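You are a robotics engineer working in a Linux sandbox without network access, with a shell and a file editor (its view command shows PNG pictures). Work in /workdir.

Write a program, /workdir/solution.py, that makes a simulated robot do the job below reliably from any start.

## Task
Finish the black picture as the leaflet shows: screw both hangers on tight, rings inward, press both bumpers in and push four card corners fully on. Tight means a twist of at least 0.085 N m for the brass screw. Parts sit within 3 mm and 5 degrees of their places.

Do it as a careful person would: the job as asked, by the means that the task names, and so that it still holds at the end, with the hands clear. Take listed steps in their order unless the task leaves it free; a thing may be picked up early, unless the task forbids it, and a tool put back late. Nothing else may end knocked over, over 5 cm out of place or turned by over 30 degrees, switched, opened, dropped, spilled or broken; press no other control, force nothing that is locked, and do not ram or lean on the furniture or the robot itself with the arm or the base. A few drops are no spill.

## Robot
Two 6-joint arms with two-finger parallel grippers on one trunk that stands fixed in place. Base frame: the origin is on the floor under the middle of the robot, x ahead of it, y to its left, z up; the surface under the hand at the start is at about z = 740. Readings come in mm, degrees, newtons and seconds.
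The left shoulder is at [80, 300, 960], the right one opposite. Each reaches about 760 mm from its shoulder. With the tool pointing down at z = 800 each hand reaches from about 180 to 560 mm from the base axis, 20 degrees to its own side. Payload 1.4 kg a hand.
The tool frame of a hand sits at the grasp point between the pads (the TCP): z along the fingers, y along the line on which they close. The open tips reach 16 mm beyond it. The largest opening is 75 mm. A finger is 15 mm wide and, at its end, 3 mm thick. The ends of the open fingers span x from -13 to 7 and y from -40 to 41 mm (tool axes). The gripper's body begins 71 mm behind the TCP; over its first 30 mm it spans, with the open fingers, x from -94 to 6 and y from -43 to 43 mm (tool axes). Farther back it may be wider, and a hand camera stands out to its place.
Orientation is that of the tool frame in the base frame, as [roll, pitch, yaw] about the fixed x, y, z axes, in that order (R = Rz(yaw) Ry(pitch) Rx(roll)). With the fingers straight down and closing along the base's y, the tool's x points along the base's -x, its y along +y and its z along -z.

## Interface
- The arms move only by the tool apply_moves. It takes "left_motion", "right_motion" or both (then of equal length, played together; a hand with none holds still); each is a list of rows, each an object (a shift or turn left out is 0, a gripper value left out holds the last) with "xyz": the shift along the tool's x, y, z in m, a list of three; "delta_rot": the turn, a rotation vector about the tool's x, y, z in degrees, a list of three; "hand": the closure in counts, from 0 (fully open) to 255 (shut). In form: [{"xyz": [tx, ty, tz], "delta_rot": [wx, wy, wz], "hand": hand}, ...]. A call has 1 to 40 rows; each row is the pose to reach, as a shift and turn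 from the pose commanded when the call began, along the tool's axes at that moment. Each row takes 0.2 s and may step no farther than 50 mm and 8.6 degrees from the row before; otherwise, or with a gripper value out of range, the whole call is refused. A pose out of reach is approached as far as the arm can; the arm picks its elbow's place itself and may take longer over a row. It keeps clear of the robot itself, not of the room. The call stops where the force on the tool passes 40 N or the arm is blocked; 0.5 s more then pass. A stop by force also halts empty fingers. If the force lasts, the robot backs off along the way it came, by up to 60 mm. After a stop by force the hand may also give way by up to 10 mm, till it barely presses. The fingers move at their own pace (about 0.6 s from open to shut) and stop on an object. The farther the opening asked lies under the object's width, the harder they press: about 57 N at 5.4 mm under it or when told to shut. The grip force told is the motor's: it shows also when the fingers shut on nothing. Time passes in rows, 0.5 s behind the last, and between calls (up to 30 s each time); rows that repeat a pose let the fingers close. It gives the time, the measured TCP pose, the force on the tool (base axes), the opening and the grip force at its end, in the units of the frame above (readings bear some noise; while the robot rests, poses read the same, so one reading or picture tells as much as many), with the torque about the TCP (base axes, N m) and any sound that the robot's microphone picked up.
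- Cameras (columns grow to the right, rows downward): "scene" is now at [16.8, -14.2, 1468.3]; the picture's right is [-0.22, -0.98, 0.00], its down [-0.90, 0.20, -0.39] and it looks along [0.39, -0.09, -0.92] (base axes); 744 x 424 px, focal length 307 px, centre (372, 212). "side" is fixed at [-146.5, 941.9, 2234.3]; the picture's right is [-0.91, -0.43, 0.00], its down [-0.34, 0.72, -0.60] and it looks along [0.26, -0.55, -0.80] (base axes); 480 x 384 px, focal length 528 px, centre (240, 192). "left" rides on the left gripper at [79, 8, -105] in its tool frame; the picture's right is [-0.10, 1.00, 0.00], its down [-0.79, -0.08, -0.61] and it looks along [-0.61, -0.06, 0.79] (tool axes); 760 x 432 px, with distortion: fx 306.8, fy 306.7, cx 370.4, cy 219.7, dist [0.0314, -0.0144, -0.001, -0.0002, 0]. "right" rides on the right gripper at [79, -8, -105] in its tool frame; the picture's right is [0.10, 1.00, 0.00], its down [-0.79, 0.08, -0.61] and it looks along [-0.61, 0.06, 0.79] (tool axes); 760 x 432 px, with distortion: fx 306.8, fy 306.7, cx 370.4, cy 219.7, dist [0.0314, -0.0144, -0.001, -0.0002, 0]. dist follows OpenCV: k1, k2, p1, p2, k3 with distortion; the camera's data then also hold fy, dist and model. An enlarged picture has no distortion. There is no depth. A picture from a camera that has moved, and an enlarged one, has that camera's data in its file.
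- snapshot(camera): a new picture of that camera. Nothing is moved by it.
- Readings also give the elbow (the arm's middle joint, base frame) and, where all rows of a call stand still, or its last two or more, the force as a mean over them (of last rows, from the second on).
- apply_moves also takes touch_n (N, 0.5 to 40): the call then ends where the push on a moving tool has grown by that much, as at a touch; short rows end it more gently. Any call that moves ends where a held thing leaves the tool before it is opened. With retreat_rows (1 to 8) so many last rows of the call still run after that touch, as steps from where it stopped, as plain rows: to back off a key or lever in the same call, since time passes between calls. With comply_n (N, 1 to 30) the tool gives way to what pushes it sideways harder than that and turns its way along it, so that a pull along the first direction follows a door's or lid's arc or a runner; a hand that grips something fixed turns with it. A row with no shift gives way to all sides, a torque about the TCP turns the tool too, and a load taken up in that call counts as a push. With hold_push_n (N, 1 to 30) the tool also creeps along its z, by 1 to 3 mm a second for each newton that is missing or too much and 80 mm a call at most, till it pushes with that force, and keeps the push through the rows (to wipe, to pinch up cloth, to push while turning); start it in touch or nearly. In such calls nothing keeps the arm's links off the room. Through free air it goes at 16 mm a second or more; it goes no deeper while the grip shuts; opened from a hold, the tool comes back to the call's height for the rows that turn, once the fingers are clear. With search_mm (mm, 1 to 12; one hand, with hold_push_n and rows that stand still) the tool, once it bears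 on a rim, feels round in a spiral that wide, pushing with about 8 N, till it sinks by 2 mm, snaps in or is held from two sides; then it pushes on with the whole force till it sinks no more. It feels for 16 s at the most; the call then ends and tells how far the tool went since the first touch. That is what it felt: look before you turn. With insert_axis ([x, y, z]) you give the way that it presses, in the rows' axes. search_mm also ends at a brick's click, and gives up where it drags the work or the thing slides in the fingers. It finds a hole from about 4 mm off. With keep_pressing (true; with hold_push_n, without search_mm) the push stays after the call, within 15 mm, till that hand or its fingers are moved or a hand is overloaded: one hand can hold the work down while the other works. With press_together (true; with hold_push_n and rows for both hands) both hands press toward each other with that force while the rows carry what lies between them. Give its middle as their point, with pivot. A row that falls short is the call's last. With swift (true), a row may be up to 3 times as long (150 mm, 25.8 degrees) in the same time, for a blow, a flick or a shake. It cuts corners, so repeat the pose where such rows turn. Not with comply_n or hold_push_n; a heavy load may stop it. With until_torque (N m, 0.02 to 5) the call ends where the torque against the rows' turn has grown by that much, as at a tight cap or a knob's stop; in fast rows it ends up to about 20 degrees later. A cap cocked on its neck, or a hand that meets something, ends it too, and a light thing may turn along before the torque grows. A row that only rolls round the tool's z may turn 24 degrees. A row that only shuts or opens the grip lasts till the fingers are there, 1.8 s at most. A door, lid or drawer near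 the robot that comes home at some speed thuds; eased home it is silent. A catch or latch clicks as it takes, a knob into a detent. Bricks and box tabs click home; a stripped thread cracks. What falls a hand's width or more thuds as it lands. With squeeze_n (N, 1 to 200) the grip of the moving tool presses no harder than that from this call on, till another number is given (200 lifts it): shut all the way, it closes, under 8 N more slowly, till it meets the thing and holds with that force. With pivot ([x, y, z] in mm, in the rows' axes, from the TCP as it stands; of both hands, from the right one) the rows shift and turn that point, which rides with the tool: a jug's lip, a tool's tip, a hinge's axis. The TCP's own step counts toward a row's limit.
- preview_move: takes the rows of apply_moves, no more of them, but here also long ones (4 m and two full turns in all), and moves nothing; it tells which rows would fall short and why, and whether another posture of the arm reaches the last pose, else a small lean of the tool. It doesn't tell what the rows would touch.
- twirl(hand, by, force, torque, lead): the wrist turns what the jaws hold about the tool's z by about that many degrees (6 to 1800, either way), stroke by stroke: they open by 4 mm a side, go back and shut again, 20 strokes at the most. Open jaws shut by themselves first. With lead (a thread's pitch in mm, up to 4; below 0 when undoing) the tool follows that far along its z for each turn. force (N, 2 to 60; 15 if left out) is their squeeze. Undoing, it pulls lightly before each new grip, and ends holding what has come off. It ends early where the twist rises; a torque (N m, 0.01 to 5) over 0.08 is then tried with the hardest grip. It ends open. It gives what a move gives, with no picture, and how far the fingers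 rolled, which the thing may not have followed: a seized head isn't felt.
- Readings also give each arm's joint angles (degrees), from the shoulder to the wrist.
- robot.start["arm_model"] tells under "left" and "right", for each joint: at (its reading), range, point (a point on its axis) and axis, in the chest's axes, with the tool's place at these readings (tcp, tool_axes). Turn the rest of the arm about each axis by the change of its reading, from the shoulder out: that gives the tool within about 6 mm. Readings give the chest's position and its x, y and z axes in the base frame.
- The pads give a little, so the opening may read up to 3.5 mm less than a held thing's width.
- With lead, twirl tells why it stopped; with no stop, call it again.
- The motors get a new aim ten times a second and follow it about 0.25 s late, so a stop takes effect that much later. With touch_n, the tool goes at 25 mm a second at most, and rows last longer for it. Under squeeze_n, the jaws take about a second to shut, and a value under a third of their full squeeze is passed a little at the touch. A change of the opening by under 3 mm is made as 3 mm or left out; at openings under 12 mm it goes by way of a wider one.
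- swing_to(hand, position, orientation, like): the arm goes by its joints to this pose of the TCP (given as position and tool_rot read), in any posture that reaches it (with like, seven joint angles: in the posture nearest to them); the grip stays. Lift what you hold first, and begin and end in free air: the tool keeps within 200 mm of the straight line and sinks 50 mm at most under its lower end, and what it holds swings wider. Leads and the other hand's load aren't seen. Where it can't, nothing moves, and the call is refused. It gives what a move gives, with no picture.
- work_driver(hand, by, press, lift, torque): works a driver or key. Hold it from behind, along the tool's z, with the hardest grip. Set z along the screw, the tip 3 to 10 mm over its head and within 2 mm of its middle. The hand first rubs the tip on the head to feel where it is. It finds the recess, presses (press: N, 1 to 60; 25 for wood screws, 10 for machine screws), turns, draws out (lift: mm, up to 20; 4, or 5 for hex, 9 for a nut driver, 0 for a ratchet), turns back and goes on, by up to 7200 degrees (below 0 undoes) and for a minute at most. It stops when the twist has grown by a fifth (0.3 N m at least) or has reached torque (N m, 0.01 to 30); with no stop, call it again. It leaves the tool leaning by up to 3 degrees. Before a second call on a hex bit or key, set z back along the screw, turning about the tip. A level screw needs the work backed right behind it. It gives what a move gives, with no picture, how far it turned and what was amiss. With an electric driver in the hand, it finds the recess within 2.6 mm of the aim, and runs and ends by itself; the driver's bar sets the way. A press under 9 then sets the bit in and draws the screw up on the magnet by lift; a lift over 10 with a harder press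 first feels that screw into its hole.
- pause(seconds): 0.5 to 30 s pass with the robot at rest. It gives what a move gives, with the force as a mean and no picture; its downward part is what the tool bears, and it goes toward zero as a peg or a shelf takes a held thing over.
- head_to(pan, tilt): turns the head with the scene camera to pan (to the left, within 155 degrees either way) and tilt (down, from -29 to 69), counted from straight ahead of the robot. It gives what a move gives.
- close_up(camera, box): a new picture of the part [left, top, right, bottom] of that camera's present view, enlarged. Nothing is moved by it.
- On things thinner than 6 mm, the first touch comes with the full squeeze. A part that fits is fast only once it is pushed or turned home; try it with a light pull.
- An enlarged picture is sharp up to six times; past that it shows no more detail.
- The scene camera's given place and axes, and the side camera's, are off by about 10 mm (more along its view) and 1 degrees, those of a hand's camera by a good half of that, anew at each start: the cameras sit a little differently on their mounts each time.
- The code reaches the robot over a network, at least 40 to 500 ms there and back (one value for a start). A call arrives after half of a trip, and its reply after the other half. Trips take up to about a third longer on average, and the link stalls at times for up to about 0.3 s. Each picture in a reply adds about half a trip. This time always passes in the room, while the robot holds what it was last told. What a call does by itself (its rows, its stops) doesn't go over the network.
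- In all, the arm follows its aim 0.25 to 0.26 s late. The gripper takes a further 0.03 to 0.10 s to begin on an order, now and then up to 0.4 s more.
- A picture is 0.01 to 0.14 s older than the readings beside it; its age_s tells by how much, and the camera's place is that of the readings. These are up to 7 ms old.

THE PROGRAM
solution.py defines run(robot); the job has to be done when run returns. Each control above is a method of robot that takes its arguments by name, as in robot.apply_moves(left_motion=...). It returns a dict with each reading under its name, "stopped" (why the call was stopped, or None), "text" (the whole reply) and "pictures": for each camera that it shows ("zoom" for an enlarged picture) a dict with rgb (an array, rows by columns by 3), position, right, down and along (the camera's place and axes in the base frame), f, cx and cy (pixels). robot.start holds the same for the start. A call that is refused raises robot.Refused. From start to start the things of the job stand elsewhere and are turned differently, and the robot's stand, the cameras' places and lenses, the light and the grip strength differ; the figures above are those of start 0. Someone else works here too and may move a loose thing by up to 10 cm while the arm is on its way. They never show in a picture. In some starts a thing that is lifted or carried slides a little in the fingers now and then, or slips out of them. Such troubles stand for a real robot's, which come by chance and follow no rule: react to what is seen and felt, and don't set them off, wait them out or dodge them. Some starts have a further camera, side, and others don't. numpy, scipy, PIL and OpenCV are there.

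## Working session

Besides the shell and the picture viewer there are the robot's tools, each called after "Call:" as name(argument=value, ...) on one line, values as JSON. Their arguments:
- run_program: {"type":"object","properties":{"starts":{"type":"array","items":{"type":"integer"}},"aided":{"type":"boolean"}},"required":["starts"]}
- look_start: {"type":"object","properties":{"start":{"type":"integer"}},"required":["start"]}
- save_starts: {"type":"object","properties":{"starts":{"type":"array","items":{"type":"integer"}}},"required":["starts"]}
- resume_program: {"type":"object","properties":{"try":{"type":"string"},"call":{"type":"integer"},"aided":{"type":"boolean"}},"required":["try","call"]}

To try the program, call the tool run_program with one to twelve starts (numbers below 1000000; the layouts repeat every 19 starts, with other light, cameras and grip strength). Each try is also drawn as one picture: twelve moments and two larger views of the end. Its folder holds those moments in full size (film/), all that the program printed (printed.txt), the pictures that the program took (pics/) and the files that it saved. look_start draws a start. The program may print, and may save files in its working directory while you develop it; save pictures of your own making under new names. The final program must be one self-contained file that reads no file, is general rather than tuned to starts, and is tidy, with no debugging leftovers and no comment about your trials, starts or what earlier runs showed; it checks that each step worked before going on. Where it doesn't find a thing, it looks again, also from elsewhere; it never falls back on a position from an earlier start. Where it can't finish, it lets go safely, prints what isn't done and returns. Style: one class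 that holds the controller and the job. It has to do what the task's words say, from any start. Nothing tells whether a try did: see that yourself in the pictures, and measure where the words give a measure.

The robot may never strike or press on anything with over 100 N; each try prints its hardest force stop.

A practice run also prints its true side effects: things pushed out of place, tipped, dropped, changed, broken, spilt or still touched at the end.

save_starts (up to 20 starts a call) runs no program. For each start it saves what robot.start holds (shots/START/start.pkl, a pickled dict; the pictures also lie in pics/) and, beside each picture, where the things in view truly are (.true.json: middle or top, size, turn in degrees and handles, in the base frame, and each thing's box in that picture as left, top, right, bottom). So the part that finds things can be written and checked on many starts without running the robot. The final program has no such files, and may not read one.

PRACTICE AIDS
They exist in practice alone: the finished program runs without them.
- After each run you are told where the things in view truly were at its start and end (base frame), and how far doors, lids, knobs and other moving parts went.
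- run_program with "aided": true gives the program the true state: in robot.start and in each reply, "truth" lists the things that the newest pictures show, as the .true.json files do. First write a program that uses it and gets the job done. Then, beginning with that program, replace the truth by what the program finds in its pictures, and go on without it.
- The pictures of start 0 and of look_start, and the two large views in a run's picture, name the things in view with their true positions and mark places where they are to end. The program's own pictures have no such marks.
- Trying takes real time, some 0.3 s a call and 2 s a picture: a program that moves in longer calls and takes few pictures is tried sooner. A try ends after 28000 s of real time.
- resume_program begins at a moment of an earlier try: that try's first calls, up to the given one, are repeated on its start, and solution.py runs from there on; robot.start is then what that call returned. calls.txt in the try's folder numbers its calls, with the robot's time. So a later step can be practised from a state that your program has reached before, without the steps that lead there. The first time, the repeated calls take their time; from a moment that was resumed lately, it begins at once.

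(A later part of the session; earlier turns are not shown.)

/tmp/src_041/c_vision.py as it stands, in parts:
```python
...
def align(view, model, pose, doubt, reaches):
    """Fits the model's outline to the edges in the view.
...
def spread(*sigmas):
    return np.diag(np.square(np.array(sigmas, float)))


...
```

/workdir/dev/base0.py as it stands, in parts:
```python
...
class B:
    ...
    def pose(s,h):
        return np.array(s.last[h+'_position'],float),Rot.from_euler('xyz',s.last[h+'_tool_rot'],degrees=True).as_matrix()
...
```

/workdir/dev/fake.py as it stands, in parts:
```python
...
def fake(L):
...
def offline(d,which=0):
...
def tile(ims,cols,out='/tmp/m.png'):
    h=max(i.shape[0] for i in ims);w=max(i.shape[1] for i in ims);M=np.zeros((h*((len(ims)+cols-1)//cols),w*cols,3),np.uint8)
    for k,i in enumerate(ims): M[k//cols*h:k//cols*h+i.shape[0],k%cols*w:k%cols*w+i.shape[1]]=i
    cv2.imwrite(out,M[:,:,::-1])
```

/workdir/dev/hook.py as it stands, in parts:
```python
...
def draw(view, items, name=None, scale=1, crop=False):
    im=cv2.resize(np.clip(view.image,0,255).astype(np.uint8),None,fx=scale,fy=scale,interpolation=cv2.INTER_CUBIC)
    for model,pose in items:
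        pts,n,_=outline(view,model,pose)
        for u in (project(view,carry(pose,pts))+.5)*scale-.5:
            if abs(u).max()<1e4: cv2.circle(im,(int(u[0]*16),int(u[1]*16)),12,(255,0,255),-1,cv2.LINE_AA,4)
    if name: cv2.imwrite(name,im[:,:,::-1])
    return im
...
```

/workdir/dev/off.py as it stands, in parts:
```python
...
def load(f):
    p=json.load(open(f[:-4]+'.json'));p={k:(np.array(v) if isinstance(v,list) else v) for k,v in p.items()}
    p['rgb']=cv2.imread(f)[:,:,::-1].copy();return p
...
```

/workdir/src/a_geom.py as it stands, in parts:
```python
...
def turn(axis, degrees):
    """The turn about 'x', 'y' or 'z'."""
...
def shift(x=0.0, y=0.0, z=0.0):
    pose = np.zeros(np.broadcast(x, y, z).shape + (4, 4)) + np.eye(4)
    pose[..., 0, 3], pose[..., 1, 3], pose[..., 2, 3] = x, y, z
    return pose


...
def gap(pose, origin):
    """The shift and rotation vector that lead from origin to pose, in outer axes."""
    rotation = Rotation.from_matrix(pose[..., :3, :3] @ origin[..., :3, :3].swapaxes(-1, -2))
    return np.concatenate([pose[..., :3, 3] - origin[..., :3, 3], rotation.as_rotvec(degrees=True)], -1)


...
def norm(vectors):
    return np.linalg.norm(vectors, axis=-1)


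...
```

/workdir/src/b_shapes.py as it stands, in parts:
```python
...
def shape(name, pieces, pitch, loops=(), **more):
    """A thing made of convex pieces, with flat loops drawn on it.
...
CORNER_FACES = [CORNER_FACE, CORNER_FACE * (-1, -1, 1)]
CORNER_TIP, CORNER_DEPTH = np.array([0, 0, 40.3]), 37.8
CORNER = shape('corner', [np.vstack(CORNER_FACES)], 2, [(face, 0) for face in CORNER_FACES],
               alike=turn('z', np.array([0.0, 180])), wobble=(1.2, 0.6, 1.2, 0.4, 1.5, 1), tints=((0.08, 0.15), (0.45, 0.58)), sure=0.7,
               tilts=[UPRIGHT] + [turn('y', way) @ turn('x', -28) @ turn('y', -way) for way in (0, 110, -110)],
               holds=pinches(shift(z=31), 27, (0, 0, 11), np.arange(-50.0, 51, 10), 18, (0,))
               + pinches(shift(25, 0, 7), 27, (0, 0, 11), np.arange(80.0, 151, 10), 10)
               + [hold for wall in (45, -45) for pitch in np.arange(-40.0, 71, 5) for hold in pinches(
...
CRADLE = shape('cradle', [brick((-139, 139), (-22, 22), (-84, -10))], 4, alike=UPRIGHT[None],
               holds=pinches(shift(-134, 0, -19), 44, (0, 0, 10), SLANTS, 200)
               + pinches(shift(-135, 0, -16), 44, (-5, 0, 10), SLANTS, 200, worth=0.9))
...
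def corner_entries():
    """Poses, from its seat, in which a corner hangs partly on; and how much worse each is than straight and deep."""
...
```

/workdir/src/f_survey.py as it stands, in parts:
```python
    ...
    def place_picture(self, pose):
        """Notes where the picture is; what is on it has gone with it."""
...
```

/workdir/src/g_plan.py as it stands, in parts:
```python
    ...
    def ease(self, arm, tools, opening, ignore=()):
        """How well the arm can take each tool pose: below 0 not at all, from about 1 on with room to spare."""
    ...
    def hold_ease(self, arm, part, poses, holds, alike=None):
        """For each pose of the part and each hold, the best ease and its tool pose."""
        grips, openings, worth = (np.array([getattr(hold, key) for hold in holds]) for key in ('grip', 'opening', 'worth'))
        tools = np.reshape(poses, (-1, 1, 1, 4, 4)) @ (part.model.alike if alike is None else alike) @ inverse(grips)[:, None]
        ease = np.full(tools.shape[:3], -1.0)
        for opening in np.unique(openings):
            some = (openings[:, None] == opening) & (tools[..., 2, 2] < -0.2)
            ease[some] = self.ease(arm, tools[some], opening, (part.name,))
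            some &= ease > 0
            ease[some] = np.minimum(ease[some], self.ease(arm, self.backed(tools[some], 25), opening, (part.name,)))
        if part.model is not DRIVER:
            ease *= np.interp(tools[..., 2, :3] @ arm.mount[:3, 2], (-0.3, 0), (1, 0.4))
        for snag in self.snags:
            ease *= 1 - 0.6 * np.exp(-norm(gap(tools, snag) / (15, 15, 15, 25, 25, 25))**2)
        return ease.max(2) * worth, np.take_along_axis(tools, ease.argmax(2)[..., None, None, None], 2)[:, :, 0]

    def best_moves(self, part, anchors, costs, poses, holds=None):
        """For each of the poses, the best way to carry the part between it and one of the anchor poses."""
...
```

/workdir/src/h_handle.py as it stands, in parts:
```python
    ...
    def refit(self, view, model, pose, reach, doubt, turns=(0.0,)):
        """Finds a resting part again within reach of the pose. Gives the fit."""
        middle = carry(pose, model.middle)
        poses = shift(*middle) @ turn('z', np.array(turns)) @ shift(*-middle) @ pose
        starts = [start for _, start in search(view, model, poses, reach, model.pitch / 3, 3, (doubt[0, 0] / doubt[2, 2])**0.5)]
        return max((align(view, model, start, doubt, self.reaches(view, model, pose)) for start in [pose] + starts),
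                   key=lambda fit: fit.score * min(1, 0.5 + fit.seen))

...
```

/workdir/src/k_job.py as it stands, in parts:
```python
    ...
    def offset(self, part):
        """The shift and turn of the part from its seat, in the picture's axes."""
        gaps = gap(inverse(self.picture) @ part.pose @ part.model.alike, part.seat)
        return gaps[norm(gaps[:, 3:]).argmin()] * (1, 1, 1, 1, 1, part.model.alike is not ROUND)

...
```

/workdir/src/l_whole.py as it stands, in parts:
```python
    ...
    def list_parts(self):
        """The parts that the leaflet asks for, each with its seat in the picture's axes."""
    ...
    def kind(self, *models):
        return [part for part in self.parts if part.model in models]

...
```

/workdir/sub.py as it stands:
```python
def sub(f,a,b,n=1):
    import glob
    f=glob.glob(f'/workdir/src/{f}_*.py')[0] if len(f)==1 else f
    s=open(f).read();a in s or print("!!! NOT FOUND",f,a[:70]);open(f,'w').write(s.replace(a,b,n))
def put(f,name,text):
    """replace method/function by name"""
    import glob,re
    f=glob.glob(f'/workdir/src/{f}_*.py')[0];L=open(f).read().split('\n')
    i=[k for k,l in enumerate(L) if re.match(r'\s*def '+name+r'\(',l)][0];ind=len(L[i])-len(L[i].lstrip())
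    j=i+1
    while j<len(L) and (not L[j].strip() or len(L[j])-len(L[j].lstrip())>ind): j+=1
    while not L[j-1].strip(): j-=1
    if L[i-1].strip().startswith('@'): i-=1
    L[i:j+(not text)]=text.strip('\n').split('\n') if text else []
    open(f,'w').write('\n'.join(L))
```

```bash
cd /workdir && python3 - <<'E'
exec(open('/workdir/sub.py').read())
sub('g',"np.exp(-norm(gap(tools, snag) / (15, 15, 15, 25, 25, 25))**2)","np.exp(-np.square((tools - snag) / (0.6, 0.6, 0.6, 15)).sum((-2, -1)))")
E
./lg 042_start42 28 36 all; ./lg 042_start42 303 350 all; grep -nE "^STEP fit_corner|^push|OFFSET.*corner|tilt .* depth|see .*corner" runs/042_start58/out.txt | grep -v "see " | cut -c1-170 | head -60
```

```text
spot corner [539.9 243.9 750] 1.0 0.83 v 11
30:STEP draw_picture cradle # 42 92.0
draw right -30.0 0.61 0.06 # 42 92.0
truth black picture frame [500 -116 813] -90.0 0
truth picture cradle [500 -116 777] -90.0 0
picture [-0.1 -1.1 0.2 0.1 -0.1 0] 0.75 0.63 v 26
track [7.3 -0.5 0 0 0 0] 0.88 1.0 tilt 0.0 v 27
36:STEP mount_hanger left screw # 60 120.5
303:STEP fit_corner upper left corner # 415 670.8
304:move upper left corner left 27 -20.0 0.8 relay # 415 670.8
first upper left corner [0.9 1 -0.1 -0.5 -0.4 -0.3] 0.92 v 165
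see upper left corner [0.1 -1.1 -0.1 0.3 -0.1 0.2] 0.9 0.88 v 166
see upper left corner [0.6 0.8 -0.5 -0.2 0.1 -0.2] 0.94 0.81 v 167
pinch 0.67 2 w 25.6 [-2 -0.1 -1.4 0.2 -0.1 0.3]
held [-7 -0.4 2.1 0.5 -17.4 0.7] 0.64 SLID 0.8 0.79 25.6 v 168
held [-0.1 -0.1 0.2 0 1.1 -0.1] 0.74 0.74 0.8 25.6 v 169
311:move upper left corner left 52 45.0 0.27 # 432 699.4
first upper left corner [8.8 6.4 -1.6 -0.7 0.1 0.3] 0.79 v 170
see upper left corner [-0.6 3.2 1.2 0.7 0.2 0.3] 0.8 0.97 v 171
see upper left corner [-0.2 1.1 0.2 0.5 0.2 -0.1] 0.79 1.0 v 172
pinch 0.58 2 w 51.6 [-2.3 -0.1 -0.9 -0.1 -0.1 0.3]
held [-0.1 0 0 0 0 0.2] 0.79 0.79 0.7 51.6 v 173
held [0 0 0 0 0 0.1] 0.86 0.86 0.7 51.6 v 174
picture [-0.3 0.1 -1.5 0.2 0.4 0.2] 0.78 0.38 v 175
tilt 11 depth 15 err [1.2 -1.4 1.4 0 -0.2 0] F [0.8 -1.3 -0.1] w 51.6 # 456
TRUE [3.5 27.1 0] yaw -164.0 tilt 1
held [3.7 -2.6 5.8 0.2 13.7 0.1] 0.63 SLID 0.78 0.85 51.6 v 176
push upper left corner left 12.0 15.0 -45.0 # 460 738.9
picture [0.2 -0.1 0.2 -0.1 0 0] 0.81 0.3 v 177
see upper left corner [-0.1 1.4 0.2 -0.4 0.1 1.4] 0.35 0.98 v 178
upper left corner: the corner is not where it was
track [-0.1 0.1 0 0 0 0.1] 0.9 0.74 tilt 0.37 v 179
review upper left corner [-5.5 -3.3 0 0 0 -0.2] 0.5 1.0 v 180
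spot corner [651 -30.5 753.2] -0.03 0.57 v 181
spot corner [648.5 -27.3 754.3] 0.02 0.63 v 181
spot corner [650.5 -29.5 753.2] 0.01 0.56 v 182
spot corner [648.7 -27.9 754.3] 0.01 0.64 v 182
spot corner [649.6 -27.7 753.3] 0.01 0.64 v 182
spot corner [650.5 -29.7 753.2] -0.0 0.57 v 183
spot corner [648.7 -27.8 754.3] 0.02 0.63 v 183
spot corner [383.9 -51.4 852.9] -0.71 0.56 v 184
spot corner [394.2 -36.7 852.6] -0.71 0.57 v 184
spot corner [650.5 -29.6 753.2] 0.0 0.58 v 185
spot corner [648.5 -27.4 754.3] 0.02 0.64 v 185
spot corner [650.9 -30.5 753.2] -0.02 0.58 v 186
spot corner [648.8 -28.1 754.3] 0.02 0.62 v 186
spot corner [650.8 -30.2 753.2] -0.01 0.56 v 187
spot corner [648.3 -27 754.3] 0.01 0.62 v 187
spot corner [574 -29.6 837.2] -0.02 0.58 v 188
spot corner [648.6 -27.8 754.3] 0.02 0.63 v 188
spot corner [650.6 -30 753.2] -0.01 0.57 v 189
spot corner [648.5 -27.4 754.3] 0.02 0.62 v 189
349:STEP fit_corner upper left corner # 475 747.5
350:move upper left corner left 27 -10.0 0.75 relay # 475 747.5
331:STEP fit_corner upper left corner # 456 747.8
347:   tilt 11 depth 19 err [ 5.05  3.44  4.76  0.85 -1.25  0.55] F [-0.3 -0.2  1.3] w 51.8 # 499
350:push upper left corner left 0.0 15.0 -45.0 # 503 821.4
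353:   OFFSET upper left corner [ 7.96 24.09 -1.05 -3.05  0.29 10.26]      TRUE [ 7.51 25.16  0.  ] yaw -171.0 tilt 4
356:   OFFSET upper left corner [ 5.38 10.37 -0.   -0.27  0.09 20.74]      TRUE [ 3.75 11.09  0.  ] yaw -160.0 tilt 1
357:push upper left corner left 0.0 15.0 -45.0 # 514 843.6
360:   OFFSET upper left corner [ 5.   10.72 -0.68 -0.26 -0.15 21.15]      TRUE [ 3.75 11.09  0.  ] yaw -160.0 tilt 1
363:   OFFSET upper left corner [ 1.95  1.32  0.   -0.01  0.06  2.33]      TRUE [0.91 2.04 0.  ] yaw -178.0 tilt 0
364:STEP fit_corner upper right corner # 525 868.4
380:   tilt 11 depth 15 err [ 0.17  0.83  1.09 -0.08 -0.07  0.05] F [-3.1 -0.4 -0.6] w 51.1 # 558
383:push upper right corner right 0.0 15.0 -45.0 # 562 933.4
386:   OFFSET upper right corner [22.67 -6.18 -1.03 -0.32  2.11 -0.41]      TRUE [21.74 -8.13  0.  ] yaw 89.0 tilt 2
389:   OFFSET upper right corner [10.92 -4.21  0.03  0.01  0.   20.  ]      TRUE [11.63 -2.3   0.  ] yaw 109.0 tilt 0
390:push upper right corner right 0.0 15.0 -45.0 # 573 955.1
393:   OFFSET upper right corner [11.05 -2.66 -0.82 -0.16  0.35 20.22]      TRUE [10.25 -4.25  0.  ] yaw 109.0 tilt 0
396:   OFFSET upper right corner [ 9.82 -4.28  0.03 -0.   -0.01 17.97]      TRUE [ 9.25 -3.25  0.  ] yaw 108.0 tilt 0
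397:push upper right corner right 0.0 15.0 -45.0 # 584 979.1
400:   OFFSET upper right corner [ 9.79 -2.9  -0.78 -0.31  0.22 18.09]      TRUE [ 9.25 -3.25  0.  ] yaw 108.0 tilt 0
403:   OFFSET upper right corner [ 8.34 -4.13  0.03  0.01 -0.   15.03]      TRUE [ 8.25 -3.25  0.  ] yaw 105.0 tilt 0
404:push upper right corner right 0.0 15.0 -45.0 # 595 1003.0
407:   OFFSET upper right corner [ 9.24 -3.05 -0.12  0.07  0.15 15.17]      TRUE [ 8.25 -4.25  0.  ] yaw 105.0 tilt 0
410:   OFFSET upper right corner [ 7.49 -3.95  0.02 -0.   -0.01 13.44]      TRUE [ 7.25 -4.25  0.  ] yaw 103.0 tilt 0
415:STEP fit_corner upper right corner # 607 1027.0
416:push upper right corner right 0.0 15.0 -45.0 # 607 1027.0
419:   OFFSET upper right corner [ 7.14 -2.36 -0.9  -0.24  0.35 13.66]      TRUE [ 7.25 -4.25  0.  ] yaw 103.0 tilt 0
422:   OFFSET upper right corner [ 7.03 -3.81  0.02  0.01 -0.01 12.51]      TRUE [ 6.25 -4.25  0.  ] yaw 102.0 tilt 0
423:push upper right corner right 0.0 15.0 -45.0 # 618 1051.1
426:   OFFSET upper right corner [ 7.76 -2.58 -0.21  0.07  0.16 12.69]      TRUE [ 6.25 -4.25  0.  ] yaw 102.0 tilt 0
429:   OFFSET upper right corner [ 6.28 -3.54  0.02  0.01 -0.01 11.09]      TRUE [ 5.25 -3.25  0.  ] yaw 101.0 tilt 0
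430:push upper right corner right 0.0 15.0 -45.0 # 629 1074.9
433:   OFFSET upper right corner [ 6.26 -2.03 -0.73 -0.14  0.18 11.28]      TRUE [ 5.25 -3.25  0.  ] yaw 101.0 tilt 0
436:   OFFSET upper right corner [ 5.65 -3.26  0.02  0.02  0.    9.74]      TRUE [ 5.25 -3.25  0.  ] yaw 100.0 tilt 0
437:push upper right corner right 0.0 15.0 -45.0 # 640 1098.9
440:   OFFSET upper right corner [ 5.56 -4.6  -0.66 -0.26  0.3   9.8 ]      TRUE [ 5.25 -3.25  0.  ] yaw 100.0 tilt 0
443:   OFFSET upper right corner [ 1.24 -0.02  0.   -0.   -0.   -0.06]      TRUE [ 0.25 -0.25  0.  ] yaw 90.0 tilt 0
444:STEP fit_corner lower left corner # 651 1122.3
460:   tilt 11 depth 23 err [ 0.77 -0.39  1.02 -0.11  0.14  0.09] F [ 0.6 -0.4 -0.1] w 51.0 # 690
463:push lower left corner left 0.0 15.0 0.0 # 694 1191.4
466:   OFFSET lower left corner [-8.17 12.73 -1.73 -0.04 -0.5   9.9 ]      TRUE [-8.25 12.25  0.  ] yaw 10.0 tilt 180
469:   OFFSET lower left corner [-0.81  0.27 -0.01 -0.01  0.07  0.05]      TRUE [ 0.75 -1.75  0.  ] yaw 0.0 tilt 180
470:STEP fit_corner lower right corner # 705 1215.3
500:   tilt 11 depth 23 err [-1.57 -6.54  0.95 -1.59  0.63 -0.98] F [-1.9  1.5  0. ] w 51.1 # 783
503:push lower right corner left 0.0 15.0 -45.0 # 787 1344.0
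506:   OFFSET lower right corner [-12.77 -11.3   -2.67   0.26  -0.26   8.36]      TRUE [-14.25 -10.25   0.  ] yaw 8.0 tilt 2
509:   OFFSET lower right corner [-1.51 -0.75 -0.01  0.14  0.11  1.71]      TRUE [-0.25 -1.25  0.  ] yaw 2.0 tilt 0
```

```bash
cd /workdir && for d in runs/04[0-2]_*; do echo $d; grep -E "^draw" -A6 $d/out.txt | grep -E "draw|track|truth black" | cut -c1-110; done; cat > dev/t64.py <<'E'
exec(open('/workdir/dev/fake.py').read())
for d in ('042_start42','042_start58','042_start59'):
    job,get=offline(d,0);self=job
    cradle=Record(name='cradle', model=CRADLE, pose=self.picture, setbacks=0)
    D=np.arange(43,10,-7.)
    print(d,[(x,round(m.merit,2),m.merit>0 and m.arm.name,m.merit>0 and m.hold.pitch) for x,m in zip(D,self.best_moves(cradle, [self.picture], [0], self.picture @ shift(-D)))])
    entries, costs = corner_entries();P=self.picture
    for x in (0,15,30,43):
        self.place_picture(P@shift(-x))
        print(x,[round(max((self.hold_ease(arm, part, self.picture @ part.seat @ entries, CORNER.holds)[0].max(1) * (1 - costs)).max()
                        for arm in self.arms),2) for part in self.parts if part.model is CORNER])
E
python3 dev/t64.py | sed 's/np.float64//g'
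```

```text
runs/040_start17
runs/040_start6
runs/040_start7
runs/040_start8
runs/041_start39
draw right -30.0 0.29 0.34 # 39 83.0
   truth black picture frame [500.0, -66.0, 813.0] -90.0 0  
   track [ 6.63 -0.69 -0.   -0.    0.   -0.01] 0.96 0.96 tilt 0.03 v 24
runs/041_start40
draw right -40.0 0.78 0.02 # 42 107.5
   truth black picture frame [550.0, -66.0, 813.0] -90.0 0  
   track [ 2.67 -1.34 -0.    0.    0.   -0.22] 0.93 1.0 tilt 0.04 v 26
runs/041_start41
draw right -40.0 0.78 0.01 # 45 112.4
   truth black picture frame [550.0, 34.0, 813.0] -90.0 0  
   track [ 3.56 -1.16 -0.   -0.    0.    0.04] 0.94 1.0 tilt 0.04 v 30
runs/041_start8
runs/042_start42
draw right -30.0 0.61 0.06 # 42 92.0
   truth black picture frame [500.0, -116.0, 813.0] -90.0 0  
   track [ 7.26 -0.54  0.   -0.   -0.   -0.01] 0.88 1.0 tilt 0.0 v 27
runs/042_start48
runs/042_start58
draw right -30.0 0.39 0.37 # 45 106.3
   truth black picture frame [500.0, -66.0, 813.0] -90.0 0  
   track [ 7.42 -0.38  0.   -0.    0.   -0.06] 0.87 0.96 tilt 0.39 v 30
runs/042_start59
draw right -40.0 0.78 0.05 # 38 81.0
   truth black picture frame [550.0, -66.0, 813.0] -90.0 0  
   track [ 4.37 -0.95  0.    0.   -0.   -0.3 ] 0.93 1.0 tilt 0.02 v 23
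042_start42 [((43.0), -1.0, False, False), ((36.0), (0.33), 'left', (-30.0)), ((29.0), (0.62), 'left', (-30.0)), ((22.0), (0.63), 'left', (-30.0)), ((15.0), (0.71), 'left', (-40.0))]
0 [(0.21), (0.86), (1.14), (1.17)]
15 [(0.36), (0.87), (1.16), (1.17)]
30 [(0.71), (0.97), (1.17), (1.17)]
43 [(0.79), (1.04), (1.17), (1.17)]
042_start58 [((43.0), (0.08), 'left', (-30.0)), ((36.0), (0.11), 'left', (-30.0)), ((29.0), (0.1), 'left', (-30.0)), ((22.0), (0.39), 'right', (-30.0)), ((15.0), (0.62), 'right', (-30.0))]
0 [(0.37), (0.79), (1.08), (1.14)]
15 [(0.6), (0.86), (1.11), (1.14)]
30 [(0.7), (0.86), (1.13), (1.14)]
43 [(0.74), (1.04), (1.13), (1.14)]
042_start59 [((43.0), (0.78), 'right', (-40.0)), ((36.0), (0.78), 'right', (-40.0)), ((29.0), (0.78), 'right', (-40.0)), ((22.0), (0.78), 'right', (-40.0)), ((15.0), (0.78), 'right', (-40.0))]
0 [(0.05), (0.16), (1.03), (1.11)]
15 [(0.21), (0.23), (1.05), (1.11)]
30 [(0.29), (0.37), (1.08), (1.12)]
43 [(0.3), (0.79), (1.08), (1.12)]
```

```bash
cd /workdir && cat > dev/t65.py <<'E'
exec(open('/workdir/dev/fake.py').read())
import re
FACE=shape('corner',[],2,CORNER.loops)
ims=[]
for d in ('042_start42','042_start58','042_start48','041_start39','041_start40','041_start41','041_start8'):
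    job,get=offline(d,-1);txt=open(f'runs/{d}/out.txt').read().split('\n')
    for n,l in enumerate(txt):
        if l.startswith('push '):
            for m in txt[n+1:n+7]:
                w=m.split()
                if w and w[0] in('see','review') and 'corner' in m:
                    i=int(w[-1]);v=get(i);F=[f for f in v.info['fits'] if f[0]=='corner'];P=v.pose@F[0][1]
                    if w[0]=='see': a=job.refit(v,FACE,P,12,spread(4,4,1,2,2,8),np.arange(-2,3)*8.)
                    else: a=job.refit(v,FACE,P,22,spread(2,2,.7,2,2,5),np.arange(-42,43,6.))
                    best=max(F,key=lambda f:f[2])
                    print(d,i,w[0],w[-4],'->',round(a.score,2),round(a.seen,2),gap(a.pose,v.pose@best[1]))
                    if d=='042_start42' or (d=='042_start58' and len(ims)<6): ims.append(draw(v,[(FACE,a.pose)])[:,150:600])
tile(ims,3)
E
python3 dev/t65.py
```

```text
042_start42 178 see 0.35 -> 0.45 1.0 [ 4.03 11.91 -0.84  0.26  0.28  0.12]
042_start58 202 see 0.74 -> 0.63 1.0 [-1.68  5.27  0.19  3.55 -0.41  3.4 ]
042_start58 204 review 0.69 -> 0.88 1.0 [ 0.25  0.09 -0.13 -0.34  0.73  0.06]
042_start58 206 see 0.88 -> 0.85 1.0 [ 0.07  0.03  0.   -0.13  0.24 -0.59]
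042_start58 208 review 0.72 -> 0.94 1.0 [ 0.2   0.01 -0.18  0.03  0.16  0.15]
042_start58 222 see 0.82 -> 0.93 1.0 [-0.06 -0.32  0.22  0.06  0.48  0.45]
042_start58 224 review 0.57 -> 0.88 1.0 [-1.42  0.19  1.32 -0.05  0.65 -0.29]
042_start58 226 see 0.81 -> 0.9 1.0 [-0.04 -0.12  0.02 -0.05 -0.05 -0.03]
042_start58 228 review 0.55 -> 0.89 1.0 [-1.27  0.19  1.17 -0.1   0.64 -0.36]
042_start58 230 see 0.81 -> 0.9 1.0 [-0.04 -0.15  0.05 -0.04 -0.   -0.  ]
042_start58 232 review 0.57 -> 0.88 1.0 [-1.19  0.09  1.02  0.2   0.53 -0.04]
042_start58 234 see 0.82 -> 0.86 1.0 [-0.04 -0.17  0.08 -0.05  0.07  0.08]
042_start58 236 review 0.57 -> 0.88 1.0 [-1.14  0.01  0.9   0.44  0.42  0.19]
042_start58 239 see 0.82 -> 0.91 1.0 [-0.01 -0.04 -0.01 -0.03 -0.05 -0.04]
042_start58 241 review 0.56 -> 0.91 1.0 [-1.01  0.09  0.83  0.02  0.64 -0.23]
042_start58 243 see 0.8 -> 0.89 1.0 [-0.04 -0.14  0.07 -0.02  0.07  0.05]
042_start58 245 review 0.55 -> 0.88 1.0 [-0.98  0.06  0.79  0.02  0.58 -0.24]
042_start58 247 see 0.81 -> 0.88 1.0 [ 0.03  0.05 -0.01  0.01  0.05  0.01]
042_start58 249 review 0.57 -> 0.91 1.0 [-0.9   0.06  0.72 -0.03  0.65 -0.25]
042_start58 251 see 0.82 -> 0.93 1.0 [-0.07 -0.24  0.07 -0.08  0.02  0.07]
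042_start58 253 review 0.57 -> 0.9 1.0 [-0.16 -0.04 -0.07  0.06  0.58 -0.13]
042_start58 267 see 0.9 -> 0.92 1.0 [-0.05 -0.08 -0.15  0.02  0.2  -0.04]
042_start58 269 review 0.87 -> 0.95 1.0 [-0.24 -0.06 -0.11 -0.03  0.68 -0.14]
042_start58 293 see 0.58 -> 0.77 1.0 [ 0.46 -0.69  1.01 -0.36 -1.98 -0.9 ]
042_start58 295 review 0.79 -> 0.92 1.0 [-0.07 -0.02 -0.29  0.2   0.62  0.07]
042_start48 174 see 0.88 -> 0.94 1.0 [ 0.07 -0.14 -0.07 -0.06  0.09 -0.12]
042_start48 176 review 0.71 -> 0.92 1.0 [ 0.12 -0.03 -0.05 -0.05  0.59  0.22]
042_start48 223 see 0.81 -> 0.89 1.0 [-0.1  -0.33  0.16 -0.13  0.04  0.01]
042_start48 225 review 0.72 -> 0.92 1.0 [ 0.02  0.02  0.06  0.06  0.55 -0.08]
042_start48 239 see 0.9 -> 0.95 1.0 [-0.07 -0.05  0.01 -0.13  0.09 -0.09]
042_start48 241 review 0.87 -> 0.93 1.0 [-0.37 -0.06 -0.17 -0.24  1.17 -0.12]
042_start48 255 see 0.86 -> 0.92 1.0 [-0.18  0.11  0.22  0.28 -0.01  0.06]
042_start48 257 review 0.85 -> 0.92 1.0 [-0.44  0.17 -0.07  0.69  1.24  0.19]
```

View /tmp/m.png

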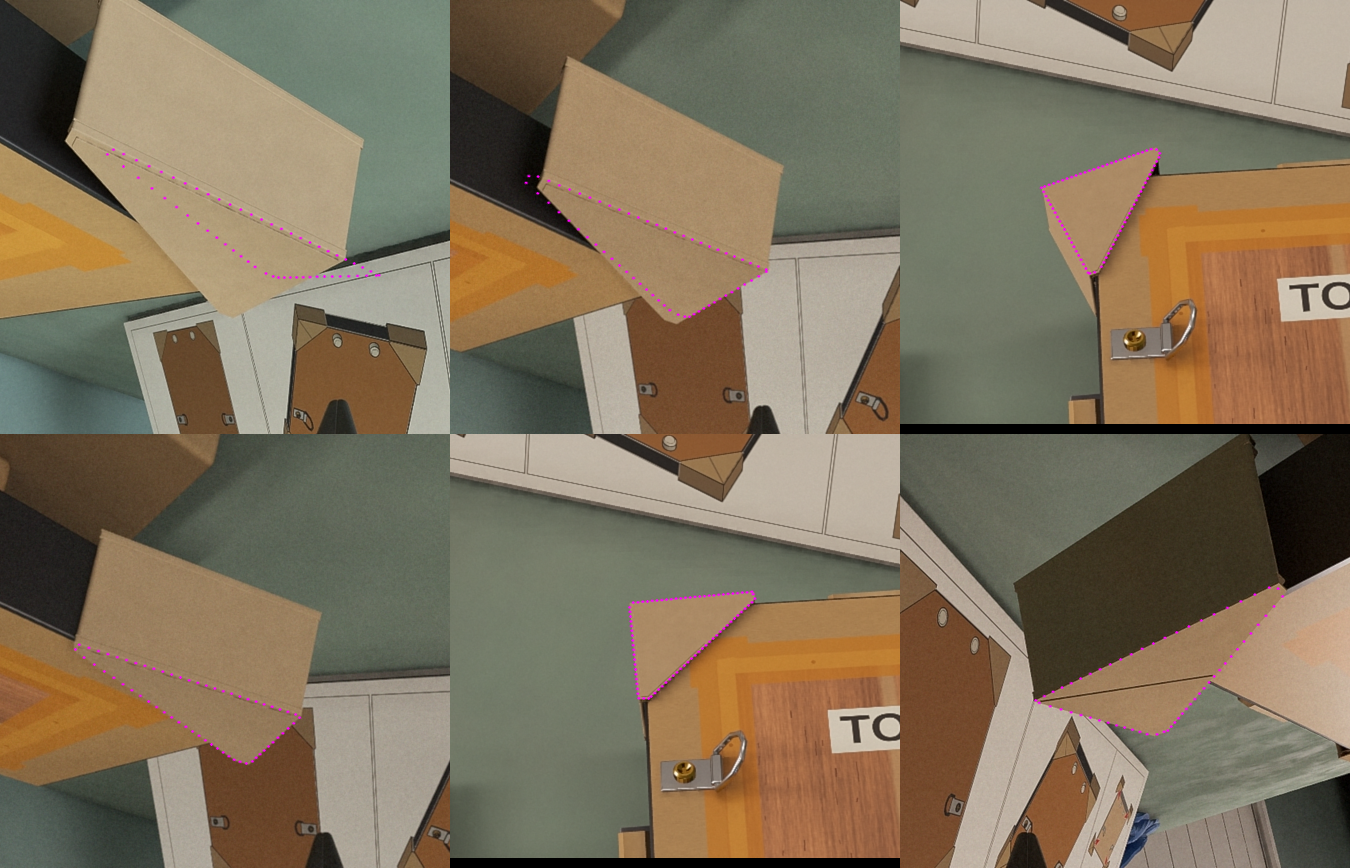

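```bash
cd /workdir && grep -n "snag" src/*.py | cut -c1-150 && cat > dev/t65.py <<'E'
exec(open('/workdir/dev/fake.py').read())
FACE=shape('corner',[],2,CORNER.loops)
job,get=offline('042_start42',-1)
v=get(180);P=v.pose@[f for f in v.info['fits'] if f[0]=='corner'][0][1]
c=job.kind(CORNER)[0];S=job.picture@c.seat
ims=[]
for start in (P,S@shift(z=14)):
    t=time.time();a=job.refit(v,FACE,start,26,spread(2,2,.7,2,2,5),np.arange(-42,43,6.));c.pose=a.pose;print(a.score,a.seen,job.offset(c),time.time()-t);ims.append(draw(v,[(FACE,a.pose)]))
# empty seats, from track pictures
for i in range(get.n):
    v=get(i)
    if v.info['by']=='track_picture' and i>150:
        print(i,[round(job.refit(v,FACE,job.picture@c.seat@shift(z=14),26,spread(2,2,.7,2,2,5),np.arange(-42,43,6.)).score,2).item() for c in job.kind(CORNER)])
tile(ims,2)
E
python3 dev/t65.py
```

```text
src/d_motion.py:12:        self.snags = []
src/g_plan.py:32:        for snag in self.snags:
src/g_plan.py:33:            ease *= 1 - 0.6 * np.exp(-np.square((tools - snag) / (0.6, 0.6, 0.6, 15)).sum((-2, -1)))
src/h_handle.py:132:        self.snags.append(tool)
src/h_handle.py:142:        self.snags.pop()Traceback (most recent call last):
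  File "/workdir/dev/t65.py", line 5, in <module>
    c=job.kind(CORNER)[0];S=job.picture@c.seat
      ~~~~~~~~~~~~~~~~^^^
IndexError: list index out of range
```

View /tmp/m.png

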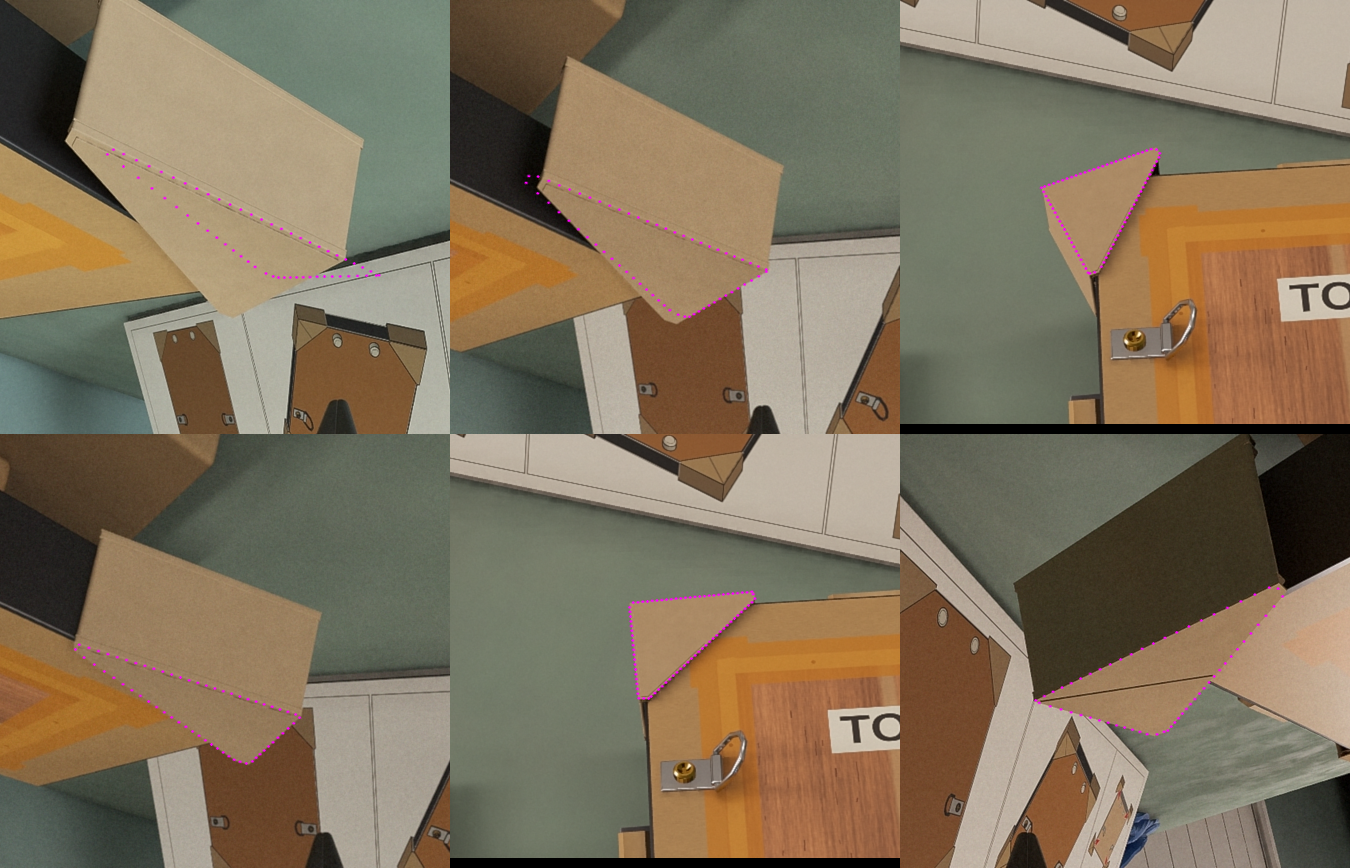

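```bash
cd /workdir && sed -i "s/FACE=shape('corner',/FACE=shape('corner face',/" dev/t65.py && python3 dev/t65.py
```

```text
0.6006636613460946 1.0 [ 1.85 23.22 -0.36 -0.62  0.46 19.43] 0.07337498664855957
0.8216776062390152 1.0 [ 2.38 24.51 -1.3  -1.98  0.87 17.82] 0.06379580497741699
179 [0.79, 0.6, 0.57, 0.59]
202 [0.76, 0.61, 0.63, 0.6]
213 [0.8, 0.63, 0.64, 0.62]
224 [0.88, 0.62, 0.65, 0.63]
238 [0.93, 0.61, 0.62, 0.61]
254 [0.92, 0.61, 0.54, 0.6]
268 [0.93, 0.6, 0.63, 0.59]
```

```bash
cd /workdir && cat > dev/t65.py <<'E'
exec(open('/workdir/dev/fake.py').read())
FACE=shape('corner face',[],2,CORNER.loops)
LIP=shape('lip',[],2,[(face[::2]*(1,1,0.001),0) for face in CORNER_FACES])
for d in ('042_start42','042_start58','042_start48','042_start59','041_start39','041_start40','041_start41','041_start8','040_start17','040_start6'):
    job,get=offline(d,-1);V=pickle.load(open(f'runs/{d}/views.pkl','rb'))
    I=[i for i in range(get.n) if V[i]['by']=='track_picture']
    for i in I[::-1][:12:4] if d<'042_start59' and d>'042' else I[-1:]:
        v=get(i);o=[]
        for c in job.kind(CORNER):
            f=job.refit(v,FACE,job.picture@c.seat@shift(z=14),26,spread(2,2,1,3,3,5),np.arange(-42,43,4.))
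            l=align(v,LIP,f.pose,spread(1,1,1,1,1,1),(3,2));o+=[f'{f.score:.2f}/{l.score:.2f}({f.seen:.1f})']
        print(d,i,*o)
E
python3 dev/t65.py
```

```text
042_start42 268 0.93/0.96(1.0) 0.60/0.18(1.0) 0.61/0.12(1.0) 0.60/0.16(1.0)
042_start42 213 0.79/0.91(1.0) 0.62/0.23(1.0) 0.64/0.80(1.0) 0.62/0.20(1.0)
042_start42 124 0.63/0.18(1.0) 0.65/0.25(1.0) 0.61/0.19(1.0) 0.61/0.18(1.0)
042_start58 294 0.94/0.96(1.0) 0.86/0.82(1.0) 0.96/0.97(1.0) 0.92/0.93(1.0)
042_start58 244 0.94/0.97(1.0) 0.85/0.87(1.0) 0.59/0.08(1.0) 0.59/0.13(1.0)
042_start58 231 0.94/0.95(1.0) 0.86/0.87(1.0) 0.58/0.06(1.0) 0.57/0.09(1.0)
042_start48 256 0.93/0.93(1.0) 0.88/0.76(1.0) 0.94/0.98(1.0) 0.93/0.95(1.0)
042_start48 175 0.92/0.91(1.0) 0.59/0.10(1.0) 0.59/0.08(1.0) 0.56/0.05(1.0)
042_start48 119 0.59/0.06(1.0) 0.78/0.76(0.5) 0.59/0.09(1.0) 0.56/0.06(1.0)
042_start59 121 0.57/0.05(1.0) 0.58/0.12(1.0) 0.56/0.09(1.0) 0.56/0.05(1.0)
041_start39 88 0.54/0.98(1.0) 0.58/0.15(1.0) 0.64/0.20(1.0) 0.42/0.83(1.0)
041_start40 211 0.58/0.06(1.0) 0.60/0.13(1.0) 0.60/0.11(1.0) 0.59/0.09(1.0)
041_start41 301 0.58/0.07(1.0) 0.60/0.11(1.0) 0.58/0.04(1.0) 0.58/0.07(1.0)
041_start8 239 0.49/0.07(1.0) 0.56/0.08(1.0) 0.58/0.08(1.0) 0.42/0.13(1.0)
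040_start17 193 0.58/0.05(1.0) 0.60/0.11(1.0) 0.59/0.04(1.0) 0.57/0.04(1.0)
040_start6 246 0.60/0.07(1.0) 0.57/0.17(1.0) 0.61/0.13(1.0) 0.58/0.10(1.0)
```

```bash
cd /workdir && cat > dev/t66.py <<'E'
exec(open('/workdir/dev/fake.py').read())
Y=np.arange(-60.0,61,12)
print('yaw',Y)
for L,dx in ((8,0),(1,15),(4,30),(2,40),(3,40),(0,0)):
    job=fake(L);job.parts=[];job.list_parts();job.place_picture(job.picture@shift(-dx));self=job
    for corner in job.kind(CORNER)[:2] if L else job.kind(CORNER)[2:]:
      for leans in ((4.,15,26),(-8.,)):
        yaw, lean, pitch, side = (grid.ravel() for grid in np.meshgrid(Y, leans, np.arange(-75.0, 76, 7.5), (1, -1)))
        pads = np.c_[np.zeros(len(side)), 2.3 * side, np.full(len(side), 12.5)]
        stances = (turn('y', yaw) @ turn('x', 90 + lean) @ turn('z', 90 + 90 * side) @ turn('y', pitch) @ shift(*-pads.T))
        home = corner.seat @ shift(*CORNER_TIP)
        st=np.array([shift(*(turn('y',yaw)[:,:3,2]*d+(0,h,0)).T) for d,h in ((25,32),(25,0),(3,0))])
        ways=self.picture@home@st@stances
        e=np.max([self.ease(a,ways.reshape(-1,4,4),0).reshape(3,-1).min(0) for a in self.arms],0)
        print(job.picture[:2,3],corner.name[:11],leans[0],np.array([max(0,e[yaw==y].max()) for y in Y]))
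print([(c.name,(c.seat@turn('y',45))[:2,2].round(1)) for c in job.kind(CORNER)])
E
python3 dev/t66.py; grep -E "^push|OFFSET.*corner|tilt .* depth" runs/042_start48/out.txt runs/03[89]*/out.txt | cut -c6-170 | head -70
```

```text
yaw [-60. -48. -36. -24. -12.   0.  12.  24.  36.  48.  60.]
[ 450. -166.] upper left  4.0 [0.   0.   0.58 0.87 0.95 1.   1.03 1.05 1.03 1.03 0.85]
[ 450. -166.] upper left  -8.0 [0.   0.31 0.72 0.85 0.95 0.9  0.88 0.62 0.08 0.   0.  ]
[ 450. -166.] upper right 4.0 [1.06 1.09 1.11 1.1  1.06 1.04 1.   1.03 0.   0.   0.  ]
[ 450. -166.] upper right -8.0 [0.   0.   0.08 0.62 0.87 0.9  0.92 1.03 1.03 0.05 0.  ]
[485. -66.] upper left  4.0 [0.   0.   0.25 0.83 0.94 1.   1.02 1.07 1.05 1.03 0.85]
[485. -66.] upper left  -8.0 [0.   0.   0.7  0.85 0.94 0.9  0.88 0.62 0.08 0.   0.  ]
[485. -66.] upper right 4.0 [0.96 1.07 1.09 1.08 1.05 1.01 0.95 0.81 0.   0.   0.  ]
[485. -66.] upper right -8.0 [0.   0.   0.08 0.62 0.88 0.9  0.93 0.85 0.67 0.   0.  ]
[ 470. -116.] upper left  4.0 [0.   0.   0.56 0.85 0.95 1.   1.03 1.06 1.05 1.03 0.85]
[ 470. -116.] upper left  -8.0 [0.   0.04 0.7  0.85 0.95 0.9  0.88 0.62 0.08 0.   0.  ]
[ 470. -116.] upper right 4.0 [0.96 1.07 1.09 1.1  1.06 1.02 0.97 0.83 0.   0.   0.  ]
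[ 470. -116.] upper right -8.0 [0.   0.   0.08 0.62 0.88 0.9  0.93 0.85 0.83 0.   0.  ]
[510. -66.] upper left  4.0 [0.   0.   0.   0.56 0.88 0.95 0.98 1.01 1.02 1.01 0.77]
[510. -66.] upper left  -8.0 [0.   0.   0.54 0.71 0.91 0.9  0.88 0.62 0.03 0.   0.  ]
[510. -66.] upper right 4.0 [0.85 1.03 1.05 1.06 1.01 0.99 0.88 0.56 0.   0.   0.  ]
[510. -66.] upper right -8.0 [0.   0.   0.08 0.62 0.88 0.9  0.93 0.7  0.   0.   0.  ]
[510.  34.] upper left  4.0 [0.   0.   0.   0.56 0.89 0.99 1.01 1.06 1.05 1.03 0.85]
[510.  34.] upper left  -8.0 [0.   0.   0.25 0.69 0.94 0.9  0.88 0.62 0.08 0.   0.  ]
[510.  34.] upper right 4.0 [0.85 1.03 1.04 1.03 1.   0.97 0.89 0.56 0.   0.   0.  ]
[510.  34.] upper right -8.0 [0.   0.   0.08 0.62 0.88 0.9  0.94 0.71 0.63 0.   0.  ]
[350. -66.] lower left  4.0 [0.99 1.16 1.21 1.2  1.18 1.13 1.08 0.25 0.   0.   0.  ]
[350. -66.] lower left  -8.0 [0.   0.   0.08 0.37 1.03 1.04 1.03 1.02 0.69 0.12 0.  ]
[350. -66.] lower right 4.0 [0.   0.   0.   0.12 1.11 1.15 1.2  1.19 1.18 1.11 0.75]
[350. -66.] lower right -8.0 [0.   0.12 0.69 1.05 1.06 1.06 1.05 0.36 0.08 0.   0.  ]
[('upper left corner', array([0., 1.])), ('upper right corner', array([1., 0.])), ('lower left corner', array([-1.,  0.])), ('lower right corner', array([ 0., -1.]))]
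042_start48/out.txt:   tilt 11 depth 23 err [ 0.18 -1.95 -0.2   0.13 -0.23  0.06] F [-1.6  0.9 -0.5] w 50.9 # 439
042_start48/out.txt:push upper left corner left 0.0 15.0 -30.0 # 443 673.2
042_start48/out.txt:   OFFSET upper left corner [11.75  8.22 -1.46 -0.03  0.07  9.29]      TRUE [10.81  8.21  0.  ] yaw -172.0 tilt 0
042_start48/out.txt:   OFFSET upper left corner [-0.09  0.2  -0.   -0.02  0.13  0.01]      TRUE [-0.04 -0.98  0.  ] yaw 179.0 tilt 0
042_start48/out.txt:   tilt 11 depth 23 err [ 2.02 -0.2  -0.   -0.45 -0.62  0.12] F [-0.5 -0.5  0.5] w 51.1 # 605
042_start48/out.txt:push upper right corner right 0.0 15.0 -30.0 # 609 908.8
042_start48/out.txt:   OFFSET upper right corner [ 10.49 -15.19  -1.28   1.62   0.06   8.36]      TRUE [  9.88 -16.34   0.  ] yaw -173.0 tilt 178
042_start48/out.txt:   OFFSET upper right corner [-0.02 -0.08 -0.    0.    0.13 -0.04]      TRUE [-0.4  -0.51  0.  ] yaw 179.0 tilt 180
042_start48/out.txt:   tilt 11 depth 23 err [ 0.34  0.66  0.71  0.12 -0.    0.03] F [ 1.7 -0.7 -1.8] w 50.9 # 653
042_start48/out.txt:push lower left corner left 0.0 15.0 0.0 # 657 986.9
042_start48/out.txt:   OFFSET lower left corner [-6.01 16.36 -2.02 -1.58 -0.14 10.14]      TRUE [-6.86 15.39  0.  ] yaw 9.0 tilt 179
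042_start48/out.txt:   OFFSET lower left corner [-0.71  0.28 -0.01 -0.08 -0.09  0.05]      TRUE [0.4  0.51 0.  ] yaw -1.0 tilt 180
042_start48/out.txt:   tilt 11 depth 23 err [-0.29  0.19 -0.15  0.11  0.38 -0.25] F [-1.2  2.4  0. ] w 50.9 # 709
042_start48/out.txt:push lower right corner left 0.0 15.0 -15.0 # 713 1071.7
042_start48/out.txt:   OFFSET lower right corner [ -8.98 -16.77  -1.59   1.96  -0.11  -0.27]      TRUE [-10.67 -16.21   0.  ] yaw 89.0 tilt 178
042_start48/out.txt:   OFFSET lower right corner [-0.59 -0.26 -0.01  0.06 -0.05  0.11]      TRUE [ 0.05 -0.02  0.  ] yaw 89.0 tilt 180
```

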